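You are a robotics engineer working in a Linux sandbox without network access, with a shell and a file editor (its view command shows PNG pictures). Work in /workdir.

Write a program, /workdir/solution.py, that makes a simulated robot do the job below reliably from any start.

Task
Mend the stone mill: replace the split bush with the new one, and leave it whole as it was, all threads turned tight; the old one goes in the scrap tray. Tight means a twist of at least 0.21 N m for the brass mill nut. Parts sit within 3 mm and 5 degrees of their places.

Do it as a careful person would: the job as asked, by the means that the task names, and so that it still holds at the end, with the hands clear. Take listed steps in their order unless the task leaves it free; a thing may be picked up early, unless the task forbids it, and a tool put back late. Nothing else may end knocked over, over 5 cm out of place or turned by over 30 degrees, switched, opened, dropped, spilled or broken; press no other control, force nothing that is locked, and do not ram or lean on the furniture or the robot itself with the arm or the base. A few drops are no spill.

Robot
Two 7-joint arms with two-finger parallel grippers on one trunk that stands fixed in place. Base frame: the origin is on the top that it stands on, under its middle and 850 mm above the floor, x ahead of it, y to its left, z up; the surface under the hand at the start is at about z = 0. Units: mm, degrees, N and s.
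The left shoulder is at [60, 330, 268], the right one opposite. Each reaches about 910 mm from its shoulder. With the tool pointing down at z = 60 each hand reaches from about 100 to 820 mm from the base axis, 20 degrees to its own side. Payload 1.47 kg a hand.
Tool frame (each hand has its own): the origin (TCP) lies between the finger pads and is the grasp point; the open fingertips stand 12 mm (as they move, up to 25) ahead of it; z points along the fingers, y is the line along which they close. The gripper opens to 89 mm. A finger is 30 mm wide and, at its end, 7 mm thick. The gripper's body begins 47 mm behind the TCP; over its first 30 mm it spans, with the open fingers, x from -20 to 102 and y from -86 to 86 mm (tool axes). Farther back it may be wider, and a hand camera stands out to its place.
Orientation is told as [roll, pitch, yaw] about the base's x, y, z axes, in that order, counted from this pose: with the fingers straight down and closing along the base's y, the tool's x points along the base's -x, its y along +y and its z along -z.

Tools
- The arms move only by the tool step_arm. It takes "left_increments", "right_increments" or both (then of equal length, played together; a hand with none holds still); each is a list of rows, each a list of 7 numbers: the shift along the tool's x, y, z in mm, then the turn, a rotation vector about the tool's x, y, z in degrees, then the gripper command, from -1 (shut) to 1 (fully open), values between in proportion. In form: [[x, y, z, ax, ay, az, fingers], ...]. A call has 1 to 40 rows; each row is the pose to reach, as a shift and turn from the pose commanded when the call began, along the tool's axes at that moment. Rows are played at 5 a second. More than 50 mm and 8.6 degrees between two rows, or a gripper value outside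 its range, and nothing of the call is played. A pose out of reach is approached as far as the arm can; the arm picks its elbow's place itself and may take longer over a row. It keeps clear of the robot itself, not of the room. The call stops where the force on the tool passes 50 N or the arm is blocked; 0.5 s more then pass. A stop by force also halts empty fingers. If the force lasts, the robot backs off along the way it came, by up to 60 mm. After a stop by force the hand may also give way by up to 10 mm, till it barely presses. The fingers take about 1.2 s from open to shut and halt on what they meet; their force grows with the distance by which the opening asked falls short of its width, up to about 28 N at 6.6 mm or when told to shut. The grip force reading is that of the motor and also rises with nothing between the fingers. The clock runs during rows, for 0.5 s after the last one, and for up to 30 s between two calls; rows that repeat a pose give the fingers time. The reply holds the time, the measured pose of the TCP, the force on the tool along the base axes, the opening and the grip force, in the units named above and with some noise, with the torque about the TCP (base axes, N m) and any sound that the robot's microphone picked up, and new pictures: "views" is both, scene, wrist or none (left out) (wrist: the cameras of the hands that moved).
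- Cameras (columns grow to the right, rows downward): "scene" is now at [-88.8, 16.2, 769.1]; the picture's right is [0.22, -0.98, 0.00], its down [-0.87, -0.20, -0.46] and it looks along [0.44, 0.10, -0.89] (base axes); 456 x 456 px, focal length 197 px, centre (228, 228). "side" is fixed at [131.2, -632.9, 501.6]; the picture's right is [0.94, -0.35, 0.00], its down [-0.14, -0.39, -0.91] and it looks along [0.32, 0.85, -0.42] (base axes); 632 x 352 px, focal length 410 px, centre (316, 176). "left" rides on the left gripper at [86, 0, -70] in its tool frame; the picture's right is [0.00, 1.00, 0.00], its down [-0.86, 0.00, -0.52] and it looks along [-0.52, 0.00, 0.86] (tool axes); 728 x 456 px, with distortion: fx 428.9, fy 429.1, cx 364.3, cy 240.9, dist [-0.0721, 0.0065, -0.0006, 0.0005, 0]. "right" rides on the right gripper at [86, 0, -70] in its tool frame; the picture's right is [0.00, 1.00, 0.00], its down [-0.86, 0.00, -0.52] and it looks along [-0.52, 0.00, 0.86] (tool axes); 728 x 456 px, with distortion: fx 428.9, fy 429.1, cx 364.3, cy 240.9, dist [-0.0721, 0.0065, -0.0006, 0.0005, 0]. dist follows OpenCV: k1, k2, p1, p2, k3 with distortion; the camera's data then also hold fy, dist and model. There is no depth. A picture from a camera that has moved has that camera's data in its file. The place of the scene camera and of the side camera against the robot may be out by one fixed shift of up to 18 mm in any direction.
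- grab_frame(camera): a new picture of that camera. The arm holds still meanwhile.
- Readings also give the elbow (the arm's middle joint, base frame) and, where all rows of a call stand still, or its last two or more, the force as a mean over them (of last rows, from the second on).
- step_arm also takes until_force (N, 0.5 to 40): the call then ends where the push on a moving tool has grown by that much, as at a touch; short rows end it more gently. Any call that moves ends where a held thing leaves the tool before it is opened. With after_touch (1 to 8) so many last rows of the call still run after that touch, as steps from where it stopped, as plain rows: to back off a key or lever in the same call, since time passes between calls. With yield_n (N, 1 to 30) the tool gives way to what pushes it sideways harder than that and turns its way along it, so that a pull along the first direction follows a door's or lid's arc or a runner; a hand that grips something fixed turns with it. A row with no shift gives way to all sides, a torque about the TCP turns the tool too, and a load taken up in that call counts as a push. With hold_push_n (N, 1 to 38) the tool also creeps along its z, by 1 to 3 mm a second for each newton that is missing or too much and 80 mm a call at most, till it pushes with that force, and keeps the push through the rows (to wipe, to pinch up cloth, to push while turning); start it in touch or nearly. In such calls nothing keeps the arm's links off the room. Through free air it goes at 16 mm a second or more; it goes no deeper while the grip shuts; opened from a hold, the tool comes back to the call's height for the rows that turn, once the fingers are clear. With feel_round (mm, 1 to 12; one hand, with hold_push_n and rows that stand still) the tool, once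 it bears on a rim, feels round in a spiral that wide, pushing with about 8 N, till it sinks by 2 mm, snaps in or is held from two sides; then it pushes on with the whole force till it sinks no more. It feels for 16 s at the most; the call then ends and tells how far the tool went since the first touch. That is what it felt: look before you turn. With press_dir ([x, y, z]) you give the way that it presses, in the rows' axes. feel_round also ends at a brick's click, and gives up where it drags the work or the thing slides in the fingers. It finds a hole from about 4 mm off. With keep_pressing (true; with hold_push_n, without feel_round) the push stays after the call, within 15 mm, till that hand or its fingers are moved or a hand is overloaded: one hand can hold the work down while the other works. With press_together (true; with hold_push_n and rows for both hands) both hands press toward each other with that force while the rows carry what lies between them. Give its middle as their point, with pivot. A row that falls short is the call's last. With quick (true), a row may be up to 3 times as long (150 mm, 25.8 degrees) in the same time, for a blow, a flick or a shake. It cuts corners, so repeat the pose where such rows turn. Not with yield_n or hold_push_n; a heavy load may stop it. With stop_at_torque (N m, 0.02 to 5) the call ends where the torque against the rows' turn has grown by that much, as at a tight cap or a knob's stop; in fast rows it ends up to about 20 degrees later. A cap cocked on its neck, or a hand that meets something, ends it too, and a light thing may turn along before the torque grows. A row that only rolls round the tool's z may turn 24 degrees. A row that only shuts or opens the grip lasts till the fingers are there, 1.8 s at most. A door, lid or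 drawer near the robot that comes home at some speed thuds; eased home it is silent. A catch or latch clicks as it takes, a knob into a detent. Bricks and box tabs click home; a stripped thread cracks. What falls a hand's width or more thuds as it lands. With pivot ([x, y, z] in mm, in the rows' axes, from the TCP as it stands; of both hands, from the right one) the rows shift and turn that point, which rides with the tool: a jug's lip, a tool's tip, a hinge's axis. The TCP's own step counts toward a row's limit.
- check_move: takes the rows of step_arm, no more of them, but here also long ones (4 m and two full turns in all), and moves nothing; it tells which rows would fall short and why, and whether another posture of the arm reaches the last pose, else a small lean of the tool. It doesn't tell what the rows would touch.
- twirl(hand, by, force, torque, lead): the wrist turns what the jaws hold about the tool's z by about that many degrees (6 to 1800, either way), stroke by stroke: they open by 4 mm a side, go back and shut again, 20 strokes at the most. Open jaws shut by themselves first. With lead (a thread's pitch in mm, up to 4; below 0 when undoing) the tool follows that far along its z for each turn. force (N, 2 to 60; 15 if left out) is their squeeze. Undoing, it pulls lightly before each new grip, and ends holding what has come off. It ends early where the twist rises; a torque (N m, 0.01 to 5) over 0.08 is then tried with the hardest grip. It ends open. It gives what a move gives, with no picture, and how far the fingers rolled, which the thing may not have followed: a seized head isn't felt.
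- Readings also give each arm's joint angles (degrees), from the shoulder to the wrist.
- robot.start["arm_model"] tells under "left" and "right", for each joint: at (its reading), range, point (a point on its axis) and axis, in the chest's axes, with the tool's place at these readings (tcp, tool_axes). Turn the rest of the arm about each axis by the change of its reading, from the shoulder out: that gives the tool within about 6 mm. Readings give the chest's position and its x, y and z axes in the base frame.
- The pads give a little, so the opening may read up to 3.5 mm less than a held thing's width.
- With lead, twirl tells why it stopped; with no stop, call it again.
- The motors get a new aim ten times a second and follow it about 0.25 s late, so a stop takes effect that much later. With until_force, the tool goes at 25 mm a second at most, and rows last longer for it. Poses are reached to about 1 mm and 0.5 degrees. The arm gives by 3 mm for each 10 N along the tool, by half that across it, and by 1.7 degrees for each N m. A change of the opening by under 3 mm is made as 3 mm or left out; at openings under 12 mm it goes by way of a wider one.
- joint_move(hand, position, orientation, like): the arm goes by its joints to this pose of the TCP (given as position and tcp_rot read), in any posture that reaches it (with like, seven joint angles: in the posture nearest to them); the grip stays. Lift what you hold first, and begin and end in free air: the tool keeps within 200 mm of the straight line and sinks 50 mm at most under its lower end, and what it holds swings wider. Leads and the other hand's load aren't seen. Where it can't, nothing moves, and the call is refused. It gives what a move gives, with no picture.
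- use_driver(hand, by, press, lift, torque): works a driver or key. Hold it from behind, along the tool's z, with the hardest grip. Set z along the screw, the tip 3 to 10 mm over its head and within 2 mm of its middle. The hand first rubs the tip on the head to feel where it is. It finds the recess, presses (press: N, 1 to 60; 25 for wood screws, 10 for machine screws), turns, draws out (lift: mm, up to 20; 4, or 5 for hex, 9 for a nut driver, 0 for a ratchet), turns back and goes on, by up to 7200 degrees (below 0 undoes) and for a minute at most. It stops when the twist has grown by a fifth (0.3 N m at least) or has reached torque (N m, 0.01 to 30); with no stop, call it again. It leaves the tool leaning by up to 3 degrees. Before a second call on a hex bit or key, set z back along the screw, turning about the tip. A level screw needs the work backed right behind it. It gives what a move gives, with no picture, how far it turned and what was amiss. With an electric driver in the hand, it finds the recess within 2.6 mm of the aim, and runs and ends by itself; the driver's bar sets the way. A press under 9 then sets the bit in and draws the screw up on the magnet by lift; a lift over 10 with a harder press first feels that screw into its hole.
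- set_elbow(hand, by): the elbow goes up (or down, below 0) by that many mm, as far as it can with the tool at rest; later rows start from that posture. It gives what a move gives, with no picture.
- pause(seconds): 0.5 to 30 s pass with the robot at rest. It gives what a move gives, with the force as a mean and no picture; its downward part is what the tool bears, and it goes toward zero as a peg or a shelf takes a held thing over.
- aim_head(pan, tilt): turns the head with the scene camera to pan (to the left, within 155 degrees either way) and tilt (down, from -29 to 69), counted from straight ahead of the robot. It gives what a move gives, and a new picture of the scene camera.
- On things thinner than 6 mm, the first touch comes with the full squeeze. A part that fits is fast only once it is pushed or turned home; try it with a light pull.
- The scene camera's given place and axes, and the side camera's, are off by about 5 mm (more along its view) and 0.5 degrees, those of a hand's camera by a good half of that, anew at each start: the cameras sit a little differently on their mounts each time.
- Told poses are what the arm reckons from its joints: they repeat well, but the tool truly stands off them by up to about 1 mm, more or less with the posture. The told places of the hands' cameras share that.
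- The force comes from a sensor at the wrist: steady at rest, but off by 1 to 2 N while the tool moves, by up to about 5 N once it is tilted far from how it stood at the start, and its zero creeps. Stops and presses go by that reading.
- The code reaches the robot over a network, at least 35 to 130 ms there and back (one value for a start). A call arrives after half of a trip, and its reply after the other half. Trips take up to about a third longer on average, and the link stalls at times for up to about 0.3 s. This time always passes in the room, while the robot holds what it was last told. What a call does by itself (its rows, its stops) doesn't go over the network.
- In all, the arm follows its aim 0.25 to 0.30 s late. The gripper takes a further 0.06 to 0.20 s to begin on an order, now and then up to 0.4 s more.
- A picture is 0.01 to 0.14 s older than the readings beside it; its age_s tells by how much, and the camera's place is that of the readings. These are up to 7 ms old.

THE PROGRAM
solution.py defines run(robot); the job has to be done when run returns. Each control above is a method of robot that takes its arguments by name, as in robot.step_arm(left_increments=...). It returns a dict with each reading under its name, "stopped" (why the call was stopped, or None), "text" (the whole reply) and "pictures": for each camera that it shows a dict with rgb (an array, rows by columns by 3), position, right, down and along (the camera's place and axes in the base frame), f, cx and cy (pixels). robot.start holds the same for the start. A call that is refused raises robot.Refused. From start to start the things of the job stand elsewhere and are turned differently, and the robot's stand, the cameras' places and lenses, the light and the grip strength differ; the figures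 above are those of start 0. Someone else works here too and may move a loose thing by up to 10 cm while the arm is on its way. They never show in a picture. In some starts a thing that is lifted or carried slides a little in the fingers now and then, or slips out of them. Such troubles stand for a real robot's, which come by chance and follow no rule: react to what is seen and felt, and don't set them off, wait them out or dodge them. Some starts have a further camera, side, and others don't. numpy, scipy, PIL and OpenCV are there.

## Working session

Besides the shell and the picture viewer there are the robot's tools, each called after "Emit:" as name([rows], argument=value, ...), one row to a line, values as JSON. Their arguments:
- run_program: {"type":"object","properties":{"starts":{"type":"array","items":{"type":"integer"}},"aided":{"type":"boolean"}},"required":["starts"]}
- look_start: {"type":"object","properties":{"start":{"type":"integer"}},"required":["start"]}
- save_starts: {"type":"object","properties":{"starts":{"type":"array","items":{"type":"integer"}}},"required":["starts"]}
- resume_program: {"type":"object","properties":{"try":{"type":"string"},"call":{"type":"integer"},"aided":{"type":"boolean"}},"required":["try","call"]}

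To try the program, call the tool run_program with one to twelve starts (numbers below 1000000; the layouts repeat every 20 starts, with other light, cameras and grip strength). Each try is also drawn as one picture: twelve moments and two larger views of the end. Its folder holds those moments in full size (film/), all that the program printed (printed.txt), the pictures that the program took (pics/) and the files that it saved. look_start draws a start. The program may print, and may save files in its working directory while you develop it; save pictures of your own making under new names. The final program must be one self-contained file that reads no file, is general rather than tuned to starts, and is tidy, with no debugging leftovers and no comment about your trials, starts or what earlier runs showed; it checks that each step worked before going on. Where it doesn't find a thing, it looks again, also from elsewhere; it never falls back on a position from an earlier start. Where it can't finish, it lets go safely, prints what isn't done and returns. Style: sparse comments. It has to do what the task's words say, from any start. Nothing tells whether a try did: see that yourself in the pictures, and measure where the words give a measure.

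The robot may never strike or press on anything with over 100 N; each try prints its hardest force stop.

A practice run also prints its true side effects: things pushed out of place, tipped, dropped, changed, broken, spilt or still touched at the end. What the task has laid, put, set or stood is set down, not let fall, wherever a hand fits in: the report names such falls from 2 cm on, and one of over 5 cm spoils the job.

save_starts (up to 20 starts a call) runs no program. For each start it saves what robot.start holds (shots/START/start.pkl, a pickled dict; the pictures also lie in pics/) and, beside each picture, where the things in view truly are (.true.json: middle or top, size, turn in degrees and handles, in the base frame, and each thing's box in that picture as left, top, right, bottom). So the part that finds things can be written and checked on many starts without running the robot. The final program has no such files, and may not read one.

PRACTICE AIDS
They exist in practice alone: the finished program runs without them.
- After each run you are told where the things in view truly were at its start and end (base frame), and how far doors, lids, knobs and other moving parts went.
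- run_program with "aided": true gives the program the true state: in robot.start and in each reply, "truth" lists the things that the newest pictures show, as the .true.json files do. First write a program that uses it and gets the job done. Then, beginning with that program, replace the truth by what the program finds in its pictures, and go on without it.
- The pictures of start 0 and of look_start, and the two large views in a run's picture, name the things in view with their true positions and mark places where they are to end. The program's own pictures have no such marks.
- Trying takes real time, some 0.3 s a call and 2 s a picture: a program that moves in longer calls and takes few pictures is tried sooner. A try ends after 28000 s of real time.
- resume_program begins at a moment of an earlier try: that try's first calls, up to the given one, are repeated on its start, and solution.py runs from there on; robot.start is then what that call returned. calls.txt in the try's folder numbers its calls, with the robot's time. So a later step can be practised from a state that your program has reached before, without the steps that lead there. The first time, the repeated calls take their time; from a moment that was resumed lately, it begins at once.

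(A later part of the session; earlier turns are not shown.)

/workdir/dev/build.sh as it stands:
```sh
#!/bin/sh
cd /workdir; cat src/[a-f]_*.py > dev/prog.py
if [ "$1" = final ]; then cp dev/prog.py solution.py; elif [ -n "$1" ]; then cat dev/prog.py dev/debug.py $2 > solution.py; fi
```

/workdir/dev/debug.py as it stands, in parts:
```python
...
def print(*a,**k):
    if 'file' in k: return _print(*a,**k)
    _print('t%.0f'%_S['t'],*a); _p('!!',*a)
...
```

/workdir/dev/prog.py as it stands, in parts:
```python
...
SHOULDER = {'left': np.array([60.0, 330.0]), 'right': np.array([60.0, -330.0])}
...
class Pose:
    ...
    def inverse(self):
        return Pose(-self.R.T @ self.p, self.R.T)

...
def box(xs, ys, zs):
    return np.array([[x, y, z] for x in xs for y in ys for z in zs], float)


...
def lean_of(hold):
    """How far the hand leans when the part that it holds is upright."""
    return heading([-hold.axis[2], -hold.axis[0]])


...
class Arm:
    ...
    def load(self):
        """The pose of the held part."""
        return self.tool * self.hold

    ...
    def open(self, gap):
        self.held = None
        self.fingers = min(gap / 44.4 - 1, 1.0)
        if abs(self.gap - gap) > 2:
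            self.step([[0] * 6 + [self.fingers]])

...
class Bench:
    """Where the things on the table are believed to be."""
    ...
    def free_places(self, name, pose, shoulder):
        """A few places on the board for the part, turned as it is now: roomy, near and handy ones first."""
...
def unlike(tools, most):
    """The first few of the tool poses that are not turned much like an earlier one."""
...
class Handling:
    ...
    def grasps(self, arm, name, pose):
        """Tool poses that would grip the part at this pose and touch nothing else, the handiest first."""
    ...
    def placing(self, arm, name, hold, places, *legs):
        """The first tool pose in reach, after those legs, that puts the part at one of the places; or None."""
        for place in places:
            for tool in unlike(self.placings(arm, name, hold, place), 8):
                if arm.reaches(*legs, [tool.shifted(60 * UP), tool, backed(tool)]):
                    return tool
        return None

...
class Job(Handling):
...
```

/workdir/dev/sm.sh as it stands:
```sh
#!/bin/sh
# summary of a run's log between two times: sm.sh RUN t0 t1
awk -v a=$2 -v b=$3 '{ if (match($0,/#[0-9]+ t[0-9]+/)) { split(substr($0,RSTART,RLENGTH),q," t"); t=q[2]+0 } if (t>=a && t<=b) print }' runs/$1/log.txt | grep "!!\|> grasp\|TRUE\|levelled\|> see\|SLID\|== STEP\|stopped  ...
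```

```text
truly, at the start (base frame, mm): stone mill bed middle [286.0, 82.0, 68.0], turned -93.0 degrees; new bush middle [222.0, 373.0, 36.0], turned -93.0 degrees; top millstone middle [288.0, 118.0, 93.0], turned -93.0 degrees; brass mill nut middle [287.0, 99.0, 126.0], turned -93.0 degrees; split bush middle [287.0, 99.0, 88.0], turned -93.0 degrees; mill scrap top [273.0, -144.0, 12.0], turned -93.0 degrees; market dial scale pan middle [599.0, 332.0, 203.0], slid to 0.0 (shut 0.0, open 16.0); stone mill leaflet middle [541.0, 8.0, 133.0], turned -91.0 degrees; market dial scale middle [596.0, 332.0, 85.0], turned -95.0 degrees; scrap tray middle [273.0, -144.0, 21.0], turned -93.0 degrees; label printer print button middle [510.0, 495.0, 78.0], slid to -0.0 (shut 0.0, open 2.0); mill board middle [287.0, 99.0, 4.0], turned -93.0 degrees; label printer roll cover middle [583.0, 520.0, 104.0], turned to -0.0 degrees (shut 0.0, open 100.0); cookie can lid middle [265.0, 485.0, 2.0], turned 90.0 degrees; impulse bag sealer press arm middle [550.0, -364.0, 132.0], turned to -24.0 degrees (shut -24.0, open 0.0); label printer middle [532.0, 520.0, 51.0], turned -90.0 degrees
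truly, at the end (base frame, mm): stone mill bed middle [287.0, 81.0, 68.0], turned -93.0 degrees; new bush middle [288.0, 98.0, 88.0], turned -157.0 degrees; top millstone middle [289.0, 117.0, 93.0], turned -93.0 degrees; brass mill nut middle [288.0, 98.0, 126.0], turned -154.0 degrees; split bush middle [276.0, -144.0, 40.0], turned -113.0 degrees; mill scrap top [274.0, -144.0, 12.0], turned -93.0 degrees; cookie can lid middle [270.0, 700.0, 102.0], turned 90.0 degrees; can seamer lifting lever middle [478.0, 720.0, 124.0], turned to 0.0 degrees (shut 0.0, open 50.0); can seamer middle [505.0, 820.0, 150.0], turned -90.0 degrees; empty cookie can middle [270.0, 590.0, 50.0], turned 90.0 degrees; cashew cookie middle [270.0, 700.0, 43.0], turned 90.0 degrees; full cookie can middle [270.0, 700.0, 50.0], turned 90.0 degrees; impulse bag sealer film dial middle [499.0, -545.0, 56.0], turned to 0.0 degrees (shut 0.0, open 90.0); label printer roll cover middle [583.0, 520.0, 104.0], turned to -0.0 degrees (shut 0.0, open 100.0); impulse bag sealer press arm middle [550.0, -364.0, 132.0], turned to -24.0 degrees (shut -24.0, open 0.0); market dial scale pan middle [599.0, 332.0, 203.0], slid to 0.0 (shut 0.0, open 16.0)
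truly, parts that move: market dial scale pan slides from 0 (shut) to 16 (open) mm: 0 at the start, 0 to 0 on the way, 0 at the end; label printer print button slides from 0 (shut) to 2 (open) mm: -0 at the start, -0 to -0 on the way, -0 at the end; label printer roll cover turns from 0 (shut) to 100 (open) degrees: -0 at the start, -0 to -0 on the way, -0 at the end; impulse bag sealer press arm turns from -24 (shut) to 0 (open) degrees: -24 at the start, -24 to -24 on the way, -24 at the end; can seamer start button slides from 0 (shut) to 2 (open) mm: -0 at the start, -0 to -0 on the way, -0 at the end; can seamer chuck turns from 0 (shut) to 360 (open) degrees: 0 at the start, 0 to 0 on the way, 0 at the end; can seamer lifting lever turns from 0 (shut) to 50 (open) degrees: 0 at the start, 0 to 0 on the way, 0 at the end; impulse bag sealer film dial turns from 0 (shut) to 90 (open) degrees: 0 at the start, 0 to 0 on the way, 0 at the end
t320 INJECTED drop of new bush on 30 [281.1 127.0 149.5]
t324 Trying again: the new bush slipped out of the fingers
t458 INJECTED drop of nut on 80 [242.8 31.6 115.7]
t461 Trying again: the nut slipped out of the fingers
t700 The mill is mended, with a twist of 0.31 N m on the nut.
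t700 real 1152 calls 403 pics 50

start 87: the program ran to its end; ended at 1728 s after 1176 calls; force stops 0; side effects: none; picture: runs/016_start87/film.png
truly, at the start (base frame, mm): stone mill bed middle [285.0, -30.0, 68.0], turned -92.0 degrees; new bush middle [214.0, 260.0, 36.0], turned -92.0 degrees; top millstone middle [286.0, 6.0, 93.0], turned -92.0 degrees; brass mill nut middle [285.0, -13.0, 126.0], turned -92.0 degrees; mill scrap top [277.0, -256.0, 12.0], turned -92.0 degrees; market dial scale pan middle [561.0, 274.0, 203.0], slid to 0.0 (shut 0.0, open 16.0); market dial scale middle [558.0, 274.0, 85.0], turned -91.0 degrees; stone mill leaflet middle [564.0, -50.0, 133.0], turned -93.0 degrees; label printer print button middle [510.0, 445.0, 78.0], slid to -0.0 (shut 0.0, open 2.0); label printer roll cover middle [583.0, 470.0, 104.0], turned to -0.0 degrees (shut 0.0, open 100.0); mill board middle [285.0, -13.0, 4.0], turned -92.0 degrees; scrap tray middle [277.0, -256.0, 21.0], turned -92.0 degrees; impulse bag sealer press arm middle [550.0, -414.0, 132.0], turned to -24.0 degrees (shut -24.0, open 0.0); label printer middle [533.0, 470.0, 51.0], turned -90.0 degrees; label printer plug middle [731.0, 430.0, 130.0], turned -90.0 degrees; cookie can lid middle [265.0, 435.0, 2.0], turned 90.0 degrees
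truly, at the end (base frame, mm): stone mill bed middle [284.0, -30.0, 68.0], turned -92.0 degrees; new bush middle [284.0, -14.0, 88.0], turned -144.0 degrees; top millstone middle [293.0, 186.0, 41.0], turned -92.0 degrees; brass mill nut middle [169.0, 459.0, 14.0], turned 77.0 degrees; split bush middle [277.0, -256.0, 40.0], turned -141.0 degrees; mill scrap top [277.0, -256.0, 12.0], turned -92.0 degrees; can seamer chuck middle [470.0, 770.0, 190.0], turned to -0.0 degrees (shut 0.0, open 360.0); cookie can lid middle [270.0, 650.0, 102.0], turned 90.0 degrees; can seamer lifting lever middle [478.0, 670.0, 124.0], turned to 0.0 degrees (shut 0.0, open 50.0); can seamer middle [505.0, 770.0, 150.0], turned -90.0 degrees; cashew cookie middle [270.0, 650.0, 43.0], turned 90.0 degrees; full cookie can middle [270.0, 650.0, 50.0], turned 90.0 degrees; cashew cookie middle [270.0, 650.0, 34.0], turned 90.0 degrees; empty cookie can middle [270.0, 540.0, 50.0], turned 90.0 degrees; impulse bag sealer film dial middle [499.0, -595.0, 56.0], turned to 0.0 degrees (shut 0.0, open 90.0); cashew cookie middle [270.0, 650.0, 25.0], turned 90.0 degrees
truly, parts that move: market dial scale pan slides from 0 (shut) to 16 (open) mm: 0 at the start, 0 to 0 on the way, 0 at the end; label printer print button slides from 0 (shut) to 2 (open) mm: -0 at the start, -0 to -0 on the way, -0 at the end; label printer roll cover turns from 0 (shut) to 100 (open) degrees: -0 at the start, -0 to -0 on the way, -0 at the end; impulse bag sealer press arm turns from -24 (shut) to 0 (open) degrees: -24 at the start, -24 to -24 on the way, -24 at the end; can seamer start button slides from 0 (shut) to 2 (open) mm: -0 at the start, -0 to -0 on the way, -0 at the end; can seamer chuck turns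 from 0 (shut) to 360 (open) degrees: -0 at the start, -0 to -0 on the way, -0 at the end; can seamer lifting lever turns from 0 (shut) to 50 (open) degrees: 0 at the start, 0 to 0 on the way, 0 at the end; impulse bag sealer film dial turns from 0 (shut) to 90 (open) degrees: 0 at the start, 0 to 0 on the way, 0 at the end
t204 Trying again: the nut slipped out of the fingers
t262 Trying again: the right hand cannot get at the nut
t564 INJECTED drop of new bush on 170 [242.4 150.6 99.6]
t567 Trying again: the new bush slipped out of the fingers
t685 INJECTED drop of nut on 60 [257.5 40.6 146.4]
t688 Trying again: the nut slipped out of the fingers
t871 Trying again: the nut is nowhere to be seen
t959 Trying again: the nut is nowhere to be seen
t1042 Trying again: the nut is nowhere to be seen
t1128 Trying again: the nut is nowhere to be seen
t1211 Trying again: the nut is nowhere to be seen
t1298 Trying again: the nut is nowhere to be seen
t1381 Trying again: the nut is nowhere to be seen
t1469 Trying again: the nut is nowhere to be seen
t1552 Trying again: the nut is nowhere to be seen
t1638 Trying again: the nut is nowhere to be seen
t1721 Trying again: the nut is nowhere to be seen
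t1728 Not done: screw the nut on tight
t1728 real 2203 calls 1176 pics 277

start 88: the program ran to its end; ended at 2218 s after 2071 calls; force stops 0; side effects: none; picture: runs/016_start88/film.png
truly, at the start (base frame, mm): stone mill bed middle [262.0, -54.0, 68.0], turned -88.0 degrees; new bush middle [172.0, 230.0, 36.0], turned -88.0 degrees; top millstone middle [261.0, -18.0, 93.0], turned -88.0 degrees; brass mill nut middle [262.0, -37.0, 126.0], turned -88.0 degrees; mill scrap top [270.0, -280.0, 12.0], turned -88.0 degrees; market dial scale pan middle [607.0, 248.0, 203.0], slid to 0.0 (shut 0.0, open 16.0); stone mill leaflet middle [524.0, -94.0, 133.0], turned -96.0 degrees; market dial scale middle [603.0, 248.0, 85.0], turned -93.0 degrees; scrap tray middle [270.0, -280.0, 21.0], turned -88.0 degrees; mill board middle [262.0, -37.0, 4.0], turned -88.0 degrees; label printer print button middle [510.0, 395.0, 78.0], slid to -0.0 (shut 0.0, open 2.0); impulse bag sealer press arm middle [550.0, -464.0, 132.0], turned to -24.0 degrees (shut -24.0, open 0.0); label printer roll cover middle [583.0, 420.0, 104.0], turned to -0.0 degrees (shut 0.0, open 100.0)
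truly, at the end (base frame, mm): stone mill bed middle [261.0, -55.0, 68.0], turned -88.0 degrees; new bush middle [172.0, 230.0, 36.0], turned -88.0 degrees; top millstone middle [278.0, 234.0, 41.0], turned -88.0 degrees; brass mill nut middle [431.0, 107.0, 10.0], turned -132.0 degrees; split bush middle [260.0, -37.0, 88.0], turned -88.0 degrees; mill scrap top [270.0, -280.0, 12.0], turned -88.0 degrees; cookie can lid middle [270.0, 600.0, 102.0], turned 90.0 degrees; can seamer lifting lever middle [478.0, 620.0, 124.0], turned to 0.0 degrees (shut 0.0, open 50.0); can seamer middle [505.0, 720.0, 150.0], turned -90.0 degrees; impulse bag sealer press arm middle [550.0, -464.0, 132.0], turned to -24.0 degrees (shut -24.0, open 0.0); full cookie can middle [270.0, 600.0, 50.0], turned 90.0 degrees; impulse bag sealer film dial middle [499.0, -645.0, 56.0], turned to 0.0 degrees (shut 0.0, open 90.0); empty cookie can middle [270.0, 490.0, 50.0], turned 90.0 degrees; can seamer turntable middle [470.0, 720.0, 58.0], turned to 0.0 degrees (shut 0.0, open 360.0); wafer rolls bag middle [320.0, -539.0, 13.0]; cashew cookie middle [270.0, 600.0, 8.0], turned 90.0 degrees
truly, parts that move: market dial scale pan slides from 0 (shut) to 16 (open) mm: 0 at the start, 0 to 0 on the way, 0 at the end; label printer print button slides from 0 (shut) to 2 (open) mm: -0 at the start, -0 to -0 on the way, -0 at the end; impulse bag sealer press arm turns from -24 (shut) to 0 (open) degrees: -24 at the start, -24 to -24 on the way, -24 at the end; label printer roll cover turns from 0 (shut) to 100 (open) degrees: -0 at the start, -0 to -0 on the way, -0 at the end; can seamer lifting lever turns from 0 (shut) to 50 (open) degrees: 0 at the start, 0 to 0 on the way, 0 at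 the end; can seamer turntable turns from 0 (shut) to 360 (open) degrees: 0 at the start, 0 to 0 on the way, 0 at the end; impulse bag sealer film dial turns from 0 (shut) to 90 (open) degrees: 0 at the start, 0 to 0 on the way, 0 at the end
t203 INJECTED drop of nut off 60 [256.4 23.6 148.9]
t206 Trying again: the nut slipped out of the fingers
t563 Trying again: the nut does not stand on the board
t909 Trying again: the nut does not stand on the board
t1250 Trying again: the nut does not stand on the board
t1585 Trying again: the nut does not stand on the board
t1651 Trying again: the nut is nowhere to be seen
t1831 Trying again: the nut is nowhere to be seen
t1905 Trying again: the nut is nowhere to be seen
t1982 Trying again: the nut is nowhere to be seen
t2056 Trying again: the nut is nowhere to be seen
t2136 Trying again: the nut is nowhere to be seen
t2212 Trying again: the nut is nowhere to be seen
t2218 Not done: take off the nut; take off the top stone; put the split bush in the scrap tray; fit the new bush; put the top stone back; screw the nut on tight
t2218 real 3287 calls 2071 pics 305

start 90: the program ran to its end; ended at 829 s after 519 calls; force stops 0; side effects: none; picture: runs/016_start90/film.png
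truly, at the start (base frame, mm): stone mill bed middle [260.0, -10.0, 68.0], turned -88.0 degrees; new bush middle [172.0, 274.0, 36.0], turned -88.0 degrees; top millstone middle [259.0, 25.0, 93.0], turned -88.0 degrees; brass mill nut middle [260.0, 7.0, 126.0], turned -88.0 degrees; mill scrap top [267.0, -236.0, 12.0], turned -88.0 degrees; market dial scale pan middle [514.0, 234.0, 203.0], slid to 0.0 (shut 0.0, open 16.0); market dial scale middle [510.0, 234.0, 85.0], turned -92.0 degrees; stone mill leaflet middle [511.0, -84.0, 133.0], turned -91.0 degrees; label printer print button middle [460.0, 395.0, 78.0], slid to -0.0 (shut 0.0, open 2.0); mill board middle [260.0, 7.0, 4.0], turned -88.0 degrees; label printer roll cover middle [533.0, 420.0, 104.0], turned to -0.0 degrees (shut 0.0, open 100.0); label printer middle [482.0, 420.0, 51.0], turned -90.0 degrees; cookie can lid middle [215.0, 385.0, 2.0], turned 90.0 degrees; scrap tray middle [267.0, -236.0, 21.0], turned -88.0 degrees
truly, at the end (base frame, mm): stone mill bed middle [259.0, -10.0, 68.0], turned -88.0 degrees; new bush middle [258.0, 7.0, 88.0], turned -64.0 degrees; top millstone middle [257.0, 26.0, 93.0], turned -88.0 degrees; brass mill nut middle [258.0, 7.0, 126.0], turned -153.0 degrees; split bush middle [267.0, -234.0, 40.0], turned -128.0 degrees; mill scrap top [267.0, -236.0, 12.0], turned -88.0 degrees; can seamer chuck middle [420.0, 720.0, 190.0], turned to -0.0 degrees (shut 0.0, open 360.0); can seamer lifting lever middle [428.0, 620.0, 124.0], turned to 0.0 degrees (shut 0.0, open 50.0); can seamer middle [455.0, 720.0, 150.0], turned -90.0 degrees; cookie can lid middle [220.0, 600.0, 102.0], turned 90.0 degrees; impulse bag sealer press arm middle [500.0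, -464.0, 132.0], turned to -24.0 degrees (shut -24.0, open 0.0); impulse bag sealer film dial middle [449.0, -645.0, 56.0], turned to 0.0 degrees (shut 0.0, open 90.0); can seamer turntable middle [420.0, 720.0, 58.0], turned to -0.0 degrees (shut 0.0, open 360.0); cashew cookie middle [220.0, 600.0, 43.0], turned 90.0 degrees; full cookie can middle [220.0, 600.0, 50.0], turned 90.0 degrees; label printer roll cover middle [533.0, 420.0, 104.0], turned to -0.0 degrees (shut 0.0, open 100.0)
truly, parts that move: market dial scale pan slides from 0 (shut) to 16 (open) mm: 0 at the start, 0 to 0 on the way, 0 at the end; label printer print button slides from 0 (shut) to 2 (open) mm: -0 at the start, -0 to -0 on the way, -0 at the end; label printer roll cover turns from 0 (shut) to 100 (open) degrees: -0 at the start, -0 to -0 on the way, -0 at the end; can seamer chuck turns from 0 (shut) to 360 (open) degrees: -0 at the start, -0 to -0 on the way, -0 at the end; can seamer lifting lever turns from 0 (shut) to 50 (open) degrees: 0 at the start, 0 to 0 on the way, 0 at the end; can seamer turntable turns from 0 (shut) to 360 (open) degrees: -0 at the start, -0 to -0 on the way, -0 at the end; impulse bag sealer press arm turns from -24 (shut) to 0 (open) degrees: -24 at the start, -24 to -24 on the way, -24 at the end; impulse bag sealer film dial turns from 0 (shut) to 90 (open) degrees: 0 at the start, 0 to 0 on the way, 0 at the end
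t241 INJECTED drop of stone off 90 [267.2 96.1 134.0]
t245 Trying again: the stone slipped out of the fingers
t327 Trying again: the stone is nowhere to be seen
t425 INJECTED drop of new bush on 78 [234.5 80.7 81.8]
t428 Trying again: the new bush slipped out of the fingers
t828 The mill is mended, with a twist of 0.31 N m on the nut.
t828 real 1273 calls 519 pics 75

start 91: the program ran to its end; ended at 1124 s after 669 calls; force stops 0; side effects: none; picture: runs/016_start91/film.png
truly, at the start (base frame, mm): stone mill bed middle [254.0, -29.0, 68.0], turned -88.0 degrees; new bush middle [166.0, 255.0, 36.0], turned -88.0 degrees; top millstone middle [253.0, 6.0, 93.0], turned -88.0 degrees; brass mill nut middle [253.0, -12.0, 126.0], turned -88.0 degrees; mill scrap top [261.0, -255.0, 12.0], turned -88.0 degrees; stone mill leaflet middle [576.0, -44.0, 133.0], turned -86.0 degrees; scrap tray middle [261.0, -255.0, 21.0], turned -88.0 degrees; market dial scale pan middle [634.0, 288.0, 203.0], slid to -0.0 (shut 0.0, open 16.0); mill board middle [253.0, -12.0, 4.0], turned -88.0 degrees; impulse bag sealer press arm middle [550.0, -414.0, 132.0], turned to -24.0 degrees (shut -24.0, open 0.0); market dial scale middle [631.0, 288.0, 85.0], turned -85.0 degrees
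truly, at the end (base frame, mm): stone mill bed middle [254.0, -29.0, 68.0], turned -88.0 degrees; new bush middle [252.0, -13.0, 88.0], turned -116.0 degrees; top millstone middle [252.0, 6.0, 93.0], turned -88.0 degrees; brass mill nut middle [253.0, -12.0, 126.0], turned -167.0 degrees; split bush middle [260.0, -254.0, 40.0], turned -132.0 degrees; mill scrap top [261.0, -255.0, 12.0], turned -88.0 degrees; can seamer chuck middle [470.0, 770.0, 190.0], turned to -0.0 degrees (shut 0.0, open 360.0); cookie can lid middle [270.0, 650.0, 102.0], turned 90.0 degrees; can seamer lifting lever middle [478.0, 670.0, 124.0], turned to 0.0 degrees (shut 0.0, open 50.0); can seamer middle [505.0, 770.0, 150.0], turned -90.0 degrees; cashew cookie middle [270.0, 650.0, 43.0], turned 90.0 degrees; full cookie can middle [270.0, 650.0, 50.0], turned 90.0 degrees; empty cookie can middle [270.0, 540.0, 50.0], turned 90.0 degrees; impulse bag sealer press arm middle [550.0, -414.0, 132.0], turned to -24.0 degrees (shut -24.0, open 0.0); wafer rolls bag middle [320.0, -489.0, 13.0]; can seamer turntable middle [470.0, 770.0, 58.0], turned to -0.0 degrees (shut 0.0, open 360.0)
truly, parts that move: market dial scale pan slides from 0 (shut) to 16 (open) mm: -0 at the start, -0 to -0 on the way, -0 at the end; impulse bag sealer press arm turns from -24 (shut) to 0 (open) degrees: -24 at the start, -24 to -24 on the way, -24 at the end; can seamer start button slides from 0 (shut) to 2 (open) mm: -0 at the start, -0 to -0 on the way, -0 at the end; can seamer chuck turns from 0 (shut) to 360 (open) degrees: -0 at the start, -0 to -0 on the way, -0 at the end; can seamer lifting lever turns from 0 (shut) to 50 (open) degrees: 0 at the start, 0 to 0 on the way, 0 at the end; label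 printer print button slides from 0 (shut) to 2 (open) mm: -0 at the start, -0 to -0 on the way, -0 at the end; can seamer turntable turns from 0 (shut) to 360 (open) degrees: -0 at the start, -0 to -0 on the way, -0 at the end; impulse bag sealer film dial turns from 0 (shut) to 90 (open) degrees: 0 at the start, 0 to 0 on the way, 0 at the end
t199 INJECTED drop of nut off 18 [254.5 5.2 149.7]
t202 Trying again: the nut slipped out of the fingers
t262 Trying again: the right hand cannot get at the nut
t448 Trying again: the nut slipped out of the fingers
t579 Trying again: the nut cannot be brought to its place
t833 INJECTED drop of stone on 70 [235.5 54.0 149.9]
t836 Trying again: the stone slipped out of the fingers
t900 Trying again: the stone slipped out of the fingers
t1124 The mill is mended, with a twist of 0.28 N m on the nut.
t1124 real 1780 calls 669 pics 106

start 92: the program ran to its end; ended at 3057 s after 1387 calls; force stops 0; side effects: none; picture: runs/016_start92/film.png
truly, at the start (base frame, mm): stone mill bed middle [261.0, -168.0, 68.0], turned -92.0 degrees; new bush middle [192.0, 122.0, 36.0], turned -92.0 degrees; top millstone middle [263.0, -132.0, 93.0], turned -92.0 degrees; brass mill nut middle [262.0, -151.0, 126.0], turned -92.0 degrees; mill scrap top [253.0, -394.0, 12.0], turned -92.0 degrees; impulse bag sealer press arm middle [550.0, -514.0, 132.0], turned to -24.0 degrees (shut -24.0, open 0.0); market dial scale pan middle [553.0, 170.0, 203.0], slid to 0.0 (shut 0.0, open 16.0); scrap tray middle [253.0, -394.0, 21.0], turned -92.0 degrees; stone mill leaflet middle [567.0, -147.0, 133.0], turned -90.0 degrees; wafer rolls bag middle [320.0, -589.0, 13.0]; mill board middle [262.0, -151.0, 4.0],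 turned -92.0 degrees; impulse bag sealer middle [500.0, -550.0, 43.0], turned -90.0 degrees; market dial scale middle [550.0, 170.0, 85.0], turned -88.0 degrees; impulse bag sealer film dial middle [499.0, -695.0, 56.0], turned to 0.0 degrees (shut 0.0, open 90.0)
truly, at the end (base frame, mm): stone mill bed middle [262.0, -168.0, 68.0], turned -92.0 degrees; new bush middle [192.0, 122.0, 36.0], turned -92.0 degrees; top millstone middle [294.0, 47.0, 41.0], turned -92.0 degrees; brass mill nut middle [170.0, 50.0, 18.0], turned -38.0 degrees; split bush middle [260.0, -222.0, 66.0], turned -112.0 degrees; mill scrap top [254.0, -394.0, 12.0], turned -92.0 degrees; can seamer start button middle [416.0, 710.0, 240.0], slid to -0.0 (shut 0.0, open 2.0); can seamer chuck middle [470.0, 670.0, 190.0], turned to -0.0 degrees (shut 0.0, open 360.0); cookie can lid middle [270.0, 550.0, 102.0], turned 90.0 degrees; can seamer middle [505.0, 670.0, 150.0], turned -90.0 degrees; can seamer lifting lever middle [478.0, 570.0, 124.0], turned to 0.0 degrees (shut 0.0, open 50.0); impulse bag sealer press arm middle [550.0, -514.0, 132.0], turned to -24.0 degrees (shut -24.0, open 0.0); cashew cookie middle [270.0, 550.0, 43.0], turned 90.0 degrees; full cookie can middle [270.0, 550.0, 50.0], turned 90.0 degrees; can seamer turntable middle [470.0, 670.0, 58.0], turned to -0.0 degrees (shut 0.0, open 360.0); wafer rolls bag middle [320.0, -589.0, 13.0]
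truly, parts that move: impulse bag sealer press arm turns from -24 (shut) to 0 (open) degrees: -24 at the start, -24 to -24 on the way, -24 at the end; market dial scale pan slides from 0 (shut) to 16 (open) mm: 0 at the start, 0 to 0 on the way, 0 at the end; impulse bag sealer film dial turns from 0 (shut) to 90 (open) degrees: 0 at the start, 0 to 0 on the way, 0 at the end; can seamer chuck turns from 0 (shut) to 360 (open) degrees: -0 at the start, -0 to -0 on the way, -0 at the end; can seamer lifting lever turns from 0 (shut) to 50 (open) degrees: 0 at the start, 0 to 0 on the way, 0 at the end; can seamer turntable turns from 0 (shut) to 360 (open) degrees: -0 at the start, -0 to -0 on the way, -0 at the end; can seamer start button slides from 0 (shut) to 2 (open) mm: -0 at the start, -0 to -0 on the way, -0 at the end; label printer roll cover turns from 0 (shut) to 100 (open) degrees: -0 at the start, -0 to -0 on the way, -0 at the end
t203 INJECTED drop of nut off 70 [263.1 -79.6 148.5]
t206 Trying again: the nut slipped out of the fingers
t448 Trying again: the nut cannot be brought to its place
t800 Trying again: the nut does not stand on the board
t906 INJECTED drop of old bush off 70 [261.4 -220.6 86.4]
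t909 Trying again: the old bush slipped out of the fingers
t1104 Trying again: the old bush does not stay in sight
t1298 Trying again: the old bush does not stay in sight
t1491 Trying again: the old bush does not stay in sight
t1685 Trying again: the old bush does not stay in sight
t1879 Trying again: the old bush does not stay in sight
t2073 Trying again: the old bush does not stay in sight
t2274 Trying again: the old bush does not stay in sight
t2469 Trying again: the old bush does not stay in sight
t2662 Trying again: the old bush does not stay in sight
t2856 Trying again: the old bush does not stay in sight
t3048 Trying again: the old bush does not stay in sight
t3057 Not done: put the split bush in the scrap tray; fit the new bush; put the top stone back; screw the nut on tight
t3057 real 5657 calls 1387 pics 285
```

```bash
cd /workdir; dev/build.sh final; cmp solution.py dev/final_015.py && echo "solution.py = clean final 015"
```

```text
solution.py = clean final 015
```

```bash
cd /workdir; dev/sm.sh 016_start84 280 420 190 | head -40; echo ------; dev/sm.sh 016_start85 395 620 190 | head -60
```

```text
TRUE old [249 -83 110] yaw -111.0 tilt 0 foot 82.0
!! INJECTED drop of old bush off 70 [249.7 -82.1 82.5]
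TRUE old [249 -83 66] yaw -101.0 tilt 0 foot 38.0
SLID old [0.1 -0.2 44.7] tilt 0
!! Trying again: the old bush slipped out of the fingers
> levelled [250.4 -83.1 38.0] h160 t0.0
> levelled [250.2 -83.2 38.0] h-126 t0.0
> levelled [250.3 -83.2 38.0] h-8 t0.0
> grasp right old bush [250.2 -83.2 86.0] h49 t180.0 lean (0, False_)
> see old bush False [250.2 -83.2 38.0] h-126 t0.0
> levelled [250.3 -83.0 38.0] h-11 t0.0
> levelled [250.0 -83.0 38.0] h10 t0.0
> levelled [250.0 -83.1 38.0] h9 t0.0
> grasp right old bush [250.0 -83.1 86.0] h57 t180.0 lean (0, False_)
> see old bush False [250.0 -83.1 38.0] h9 t0.0
> levelled [250.3 -82.8 38.0] h-47 t0.0
> levelled [250.3 -82.9 38.0] h46 t0.0
> levelled [250.3 -82.9 38.0] h-9 t0.0
> grasp right old bush [250.3 -82.9 86.0] h45 t180.0 lean (0, False_)
------
TRUE nut [286 146 125] yaw 46.0 tilt 0 foot 115.0
!! INJECTED drop of nut on 135 [285.7 144.7 114.7]
TRUE nut [220 172 18] yaw 96.0 tilt 180 foot 8.0
SLID nut [1.8 -71.8 105.9] tilt 180
!! Trying again: the nut slipped out of the fingers
> levelled [221.6 172.6 25.8] h115 t160.4
> levelled [220.5 170.8 25.6] h-3 t172.8
> levelled [219.8 169.9 26.9] h-178 t176.7
> grasp right nut [220.3 169.7 35.9] h72 t180.0 lean (179, False_)
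> see nut True [219.7 170.0 26.9] h-178 t176.7
TRUE nut [239 213 28] yaw 69.0 tilt 178 foot 17.0
#314 t463 r put_aside/set_down/_follow/follow until=2.5 [238.6 211.9 35.5] [-0.2 -0.1 -134.9] F [0.0 0.4 0.4] Tz 0.0 gap 28.0 q3,7 10 32 stopped in row 7 (right hand): touch
TRUE nut [245 207 18] yaw 69.0 tilt 180 foot 8.0
> levelled [245.9 204.7 26.6] h150 t172.4
> levelled [244.5 205.6 26.6] h27 t177.7
> grasp right nut [243.8 207.4 36.0] h-61 t172.9 lean (175, False_)
> see nut True [244.5 206.6 26.6] h27 t177.7
TRUE nut [222 172 28] yaw 130.0 tilt 173 foot 15.0
#383 t532 r put_aside/set_down/_follow/follow until=2.5 [222.4 171.2 37.0] [0.1 0.1 -179.7] F [0.0 0.4 0.4] Tz 0.02 gap 30.0 q3,7 6 75 stopped in row 7 (right hand): touch
TRUE nut [221 171 18] yaw 129.0 tilt 180 foot 8.0
> levelled [221.5 169.2 26.3] h180 t176.5
> levelled [221.4 168.1 26.1] h171 t174.2
> levelled [221.0 169.2 26.7] h23 t179.3
> grasp right nut [220.9 169.1 35.7] h72 t180.0 lean (179, False_)
> see nut True [220.8 169.1 26.7] h23 t179.3
TRUE nut [240 213 27] yaw 102.0 tilt 179 foot 17.0
#438 t599 r put_aside/set_down/_follow/follow until=2.5 [238.1 211.9 36.2] [0.3 -0.1 -134.9] F [-0.2 -0.1 0.6] Tz 0.01 gap 29.2 q3,7 8 31 stopped in row 8 (right hand): touch
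```

```bash
cd /workdir; echo "85 checks before first nut grasp after the drop:"; awk '/INJECTED drop of nut/{f=1} f&&/> grasp right nut/{exit} f' runs/016_start85/log.txt | grep " check " | sed 's/.*check //; s/row [0-9, ]*(row [0-9]*: //; s/; short.*//' | cut -c1-70 | sort | uniq -c | sort -rn | head -6
for r in 016_start85 016_start88 016_start92 016_start91 014_start65 014_start66 014_start67 014_start68 014_start72; do echo "$r: $(grep '> grasp .* nut' runs/$r/log.txt | sed 's/.*grasp \(.\).*lean /\1/; s/np\.//; s/, False_)//; s/, True_)/p/; s/(//' | head -22 | tr '\n' ' ')"; done
for r in 014_start64 014_start72 016_start84 016_start92; do echo "== $r"; awk '/INJECTED drop of old/{f=1} f' runs/$r/log.txt | grep "grasp right old\|see old\|TRUE old\|PIC.*approach/look" | head -7 | cut -c1-130; done
```

```text
85 checks before first nut grasp after the drop:
     15 right hand would fall short: the arm would meet the other arm
     13 every row is in reach
      7 right hand would fall short: the arm would meet the robot's body
016_start85: r0 r0 r179 r175 r179 r179 r179 r179 r180 r177 r179 r178 r-180 r177 r-180 r178 r180 r179 r175 r-170 r175 r-180 
016_start88: r0 r-176 r177 r179 r-179 r175 r178 r178 r177 r177 r-180 r176 r177 r177 r179 r179 r177 r179 r179 r177 r-180 
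016_start92: r0 r179 r-178 r-151 l178 l179 l178 l180 l-150 
016_start91: r0 rNone rNone lNone lNone l80p l48p l-105 r-80 r0 
014_start65: r0 r0 r175 r-155 r10 r-10 r10 r10 r10 r-10 r10 r10 r20 r20 r20 r20 r20 r20 r20 
014_start66: r0 rNone rNone lNone lNone lNone lNone lNone l70 r-101 r23 r0 r-39p r97p r52p r-89 l175 l-179 l-178 l-180 l179 l-150 
014_start67: r0 r0 r0 r-155 r175 r-165 r-149 r-165 l-150 l-145 l-55 l55 l0 
014_start68: r0 r177 r179 r177 r-165 r55 r0 
014_start72: r0 rNone r-177 r180 r180 r-164 l-166 r0 
== 014_start64
        TRUE old [249 -84 66] yaw -122.0 tilt 0 foot 38.0
  > grasp right old bush [249.0 -84.7 86.0] h45 t180.0 lean (0, np.False_)
   #651 PIC v072 right scrap_old_bush/pick/approach/look
  > see old bush False [249.0 -84.7 38.0] h-83 t0.0
  > grasp right old bush [249.0 -84.5 86.0] h50 t180.0 lean (0, np.False_)
   #667 PIC v076 right scrap_old_bush/pick/approach/look
  > see old bush False [249.0 -84.5 38.0] h-8 t0.0
== 014_start72
        TRUE old [294 -212 51] yaw -46.0 tilt 96 foot 26.0
  > grasp right old bush [293.2 -207.0 66.7] h-61 t170.6 lean (-83, np.True_)
   #582 PIC v081 right scrap_old_bush/pick/approach/look
  > see old bush True [268.3 -226.2 55.5] h-70 t99.4
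        TRUE old [292 -212 52] yaw -39.0 tilt 98 foot 26.0
        TRUE old [292 -212 55] yaw -39.0 tilt 98 foot 29.0
        TRUE old [292 -212 73] yaw -39.0 tilt 98 foot 47.0
== 016_start84
        TRUE old [249 -83 66] yaw -101.0 tilt 0 foot 38.0
  > grasp right old bush [250.2 -83.2 86.0] h49 t180.0 lean (0, np.False_)
   #196 PIC v028 right scrap_old_bush/pick/approach/look
  > see old bush False [250.2 -83.2 38.0] h-126 t0.0
  > grasp right old bush [250.0 -83.1 86.0] h57 t180.0 lean (0, np.False_)
   #212 PIC v032 right scrap_old_bush/pick/approach/look
  > see old bush False [250.0 -83.1 38.0] h9 t0.0
== 016_start92
        TRUE old [260 -222 66] yaw -112.0 tilt 0 foot 38.0
  > grasp right old bush [260.7 -221.4 86.0] h31 t180.0 lean (0, np.False_)
   #686 PIC v113 right scrap_old_bush/pick/approach/look
  > see old bush False [260.7 -221.4 38.0] h-14 t0.0
  > grasp right old bush [260.8 -221.4 86.0] h27 t180.0 lean (0, np.False_)
   #702 PIC v117 right scrap_old_bush/pick/approach/look
  > see old bush False [260.8 -221.4 38.0] h-4 t0.0
```

```bash
cd /workdir; cat > /tmp/inv.py <<'E'
import sys,pickle,glob,time; sys.path.insert(0,'/workdir/dev')
import prog; from prog import *
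class R:
    class Refused(Exception): pass
    start=pickle.load(open('/workdir/shots/0/start.pkl','rb'))
    def check_move(s,**k): return {'text':'every row is in reach'}
if sys.argv[1]=='old':
    palm = box(np.linspace(-20, 102, 12), np.linspace(-86, 86, 16), (-47,))
    P=np.vstack([palm[(palm[:, 0] < 40) | (np.abs(palm[:, 1]) < 55)],box((-45, 0, 45, 110), (-70, -35, 0, 35, 70), (-85, -130)),box((-50, 0, 70), (-70, -35, 0, 35, 70), (-200, -260, -320))])
    prog.body_points=lambda:P
for run in ('016_start85','016_start88'):
    st=pickle.load(open(sorted(glob.glob('/workdir/runs/%s/state*.pkl'%run))[-1],'rb'))
    for f in sorted(glob.glob('/workdir/runs/%s/v*.pkl'%run)):
        v=pickle.load(open(f,'rb'))
        if v['at'] and v['who'].endswith('approach/look') and Pose(*v['at']['nut']).tilt>160: break
    job=Job(R()); job.bench=b=Bench(Pose(*st['bench'][1]['board'][1:])); b.at={k:Pose(*p) for k,p in v['at'].items()}
    pose=b.at['nut']; arm=job.right; aside=b.free_places('nut',pose,SHOULDER['right']); out=[]; t=time.time()
    for tool in unlike(job.grasps(arm,'nut',pose),70):
        hold=tool.inverse()*pose
        ok=job.placing(arm,'nut',hold,aside) is not None
        out.append('%d%s'%(lean_of(hold),'+' if ok else '-'))
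        if len(out)>15 or time.time()-t>25: break
    print(sys.argv[1],run,pose.p.round(),' '.join(out),flush=True)
E
(timeout 80 python3 /tmp/inv.py old > /tmp/inv_old.txt 2>&1 &); timeout 80 python3 /tmp/inv.py new; sleep 2; cat /tmp/inv_old.txt
```

```text
new 016_start85 [220. 170.  27.] 163- -165- 162- -167- -150- 167- -151- -167- -152- -152- 152- -153- -153- 152- -152- 153-
new 016_start88 [244.   1. 112.] 160- -160- 175+ -176+ -169+ 169+ -170+ -154+ 154-
old 016_start85 [220. 170.  27.] 163- -165- 162- -167- -150- -149- 167- -151- 109- -167- -152- -152- 152- -153- -153- 152-
old 016_start88 [244.   1. 112.] 160- -160+ 175+ -176+ -169+ 169+ -170+ -154+ 154-
```

```bash
cd /workdir; grep -c "leant on\|arm was blocked\|hardest press" runs/016_*/log.txt; grep -h "leant on\|arm was blocked" runs/016_*/log.txt | cut -c1-260 | head -5; cmp solution.py dev/final_015.py && echo same_as_tested; grep -c "INJECT\|truth\|pickle" solution.py; python3 -B -c "import solution; print(callable(solution.run))"
```

```text
runs/016_start80/log.txt:0
runs/016_start81/log.txt:0
runs/016_start82/log.txt:0
runs/016_start83/log.txt:0
runs/016_start84/log.txt:0
runs/016_start85/log.txt:0
runs/016_start86/log.txt:0
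runs/016_start87/log.txt:0
runs/016_start88/log.txt:0
runs/016_start90/log.txt:0
runs/016_start91/log.txt:0
runs/016_start92/log.txt:0
same_as_tested
0
True
```

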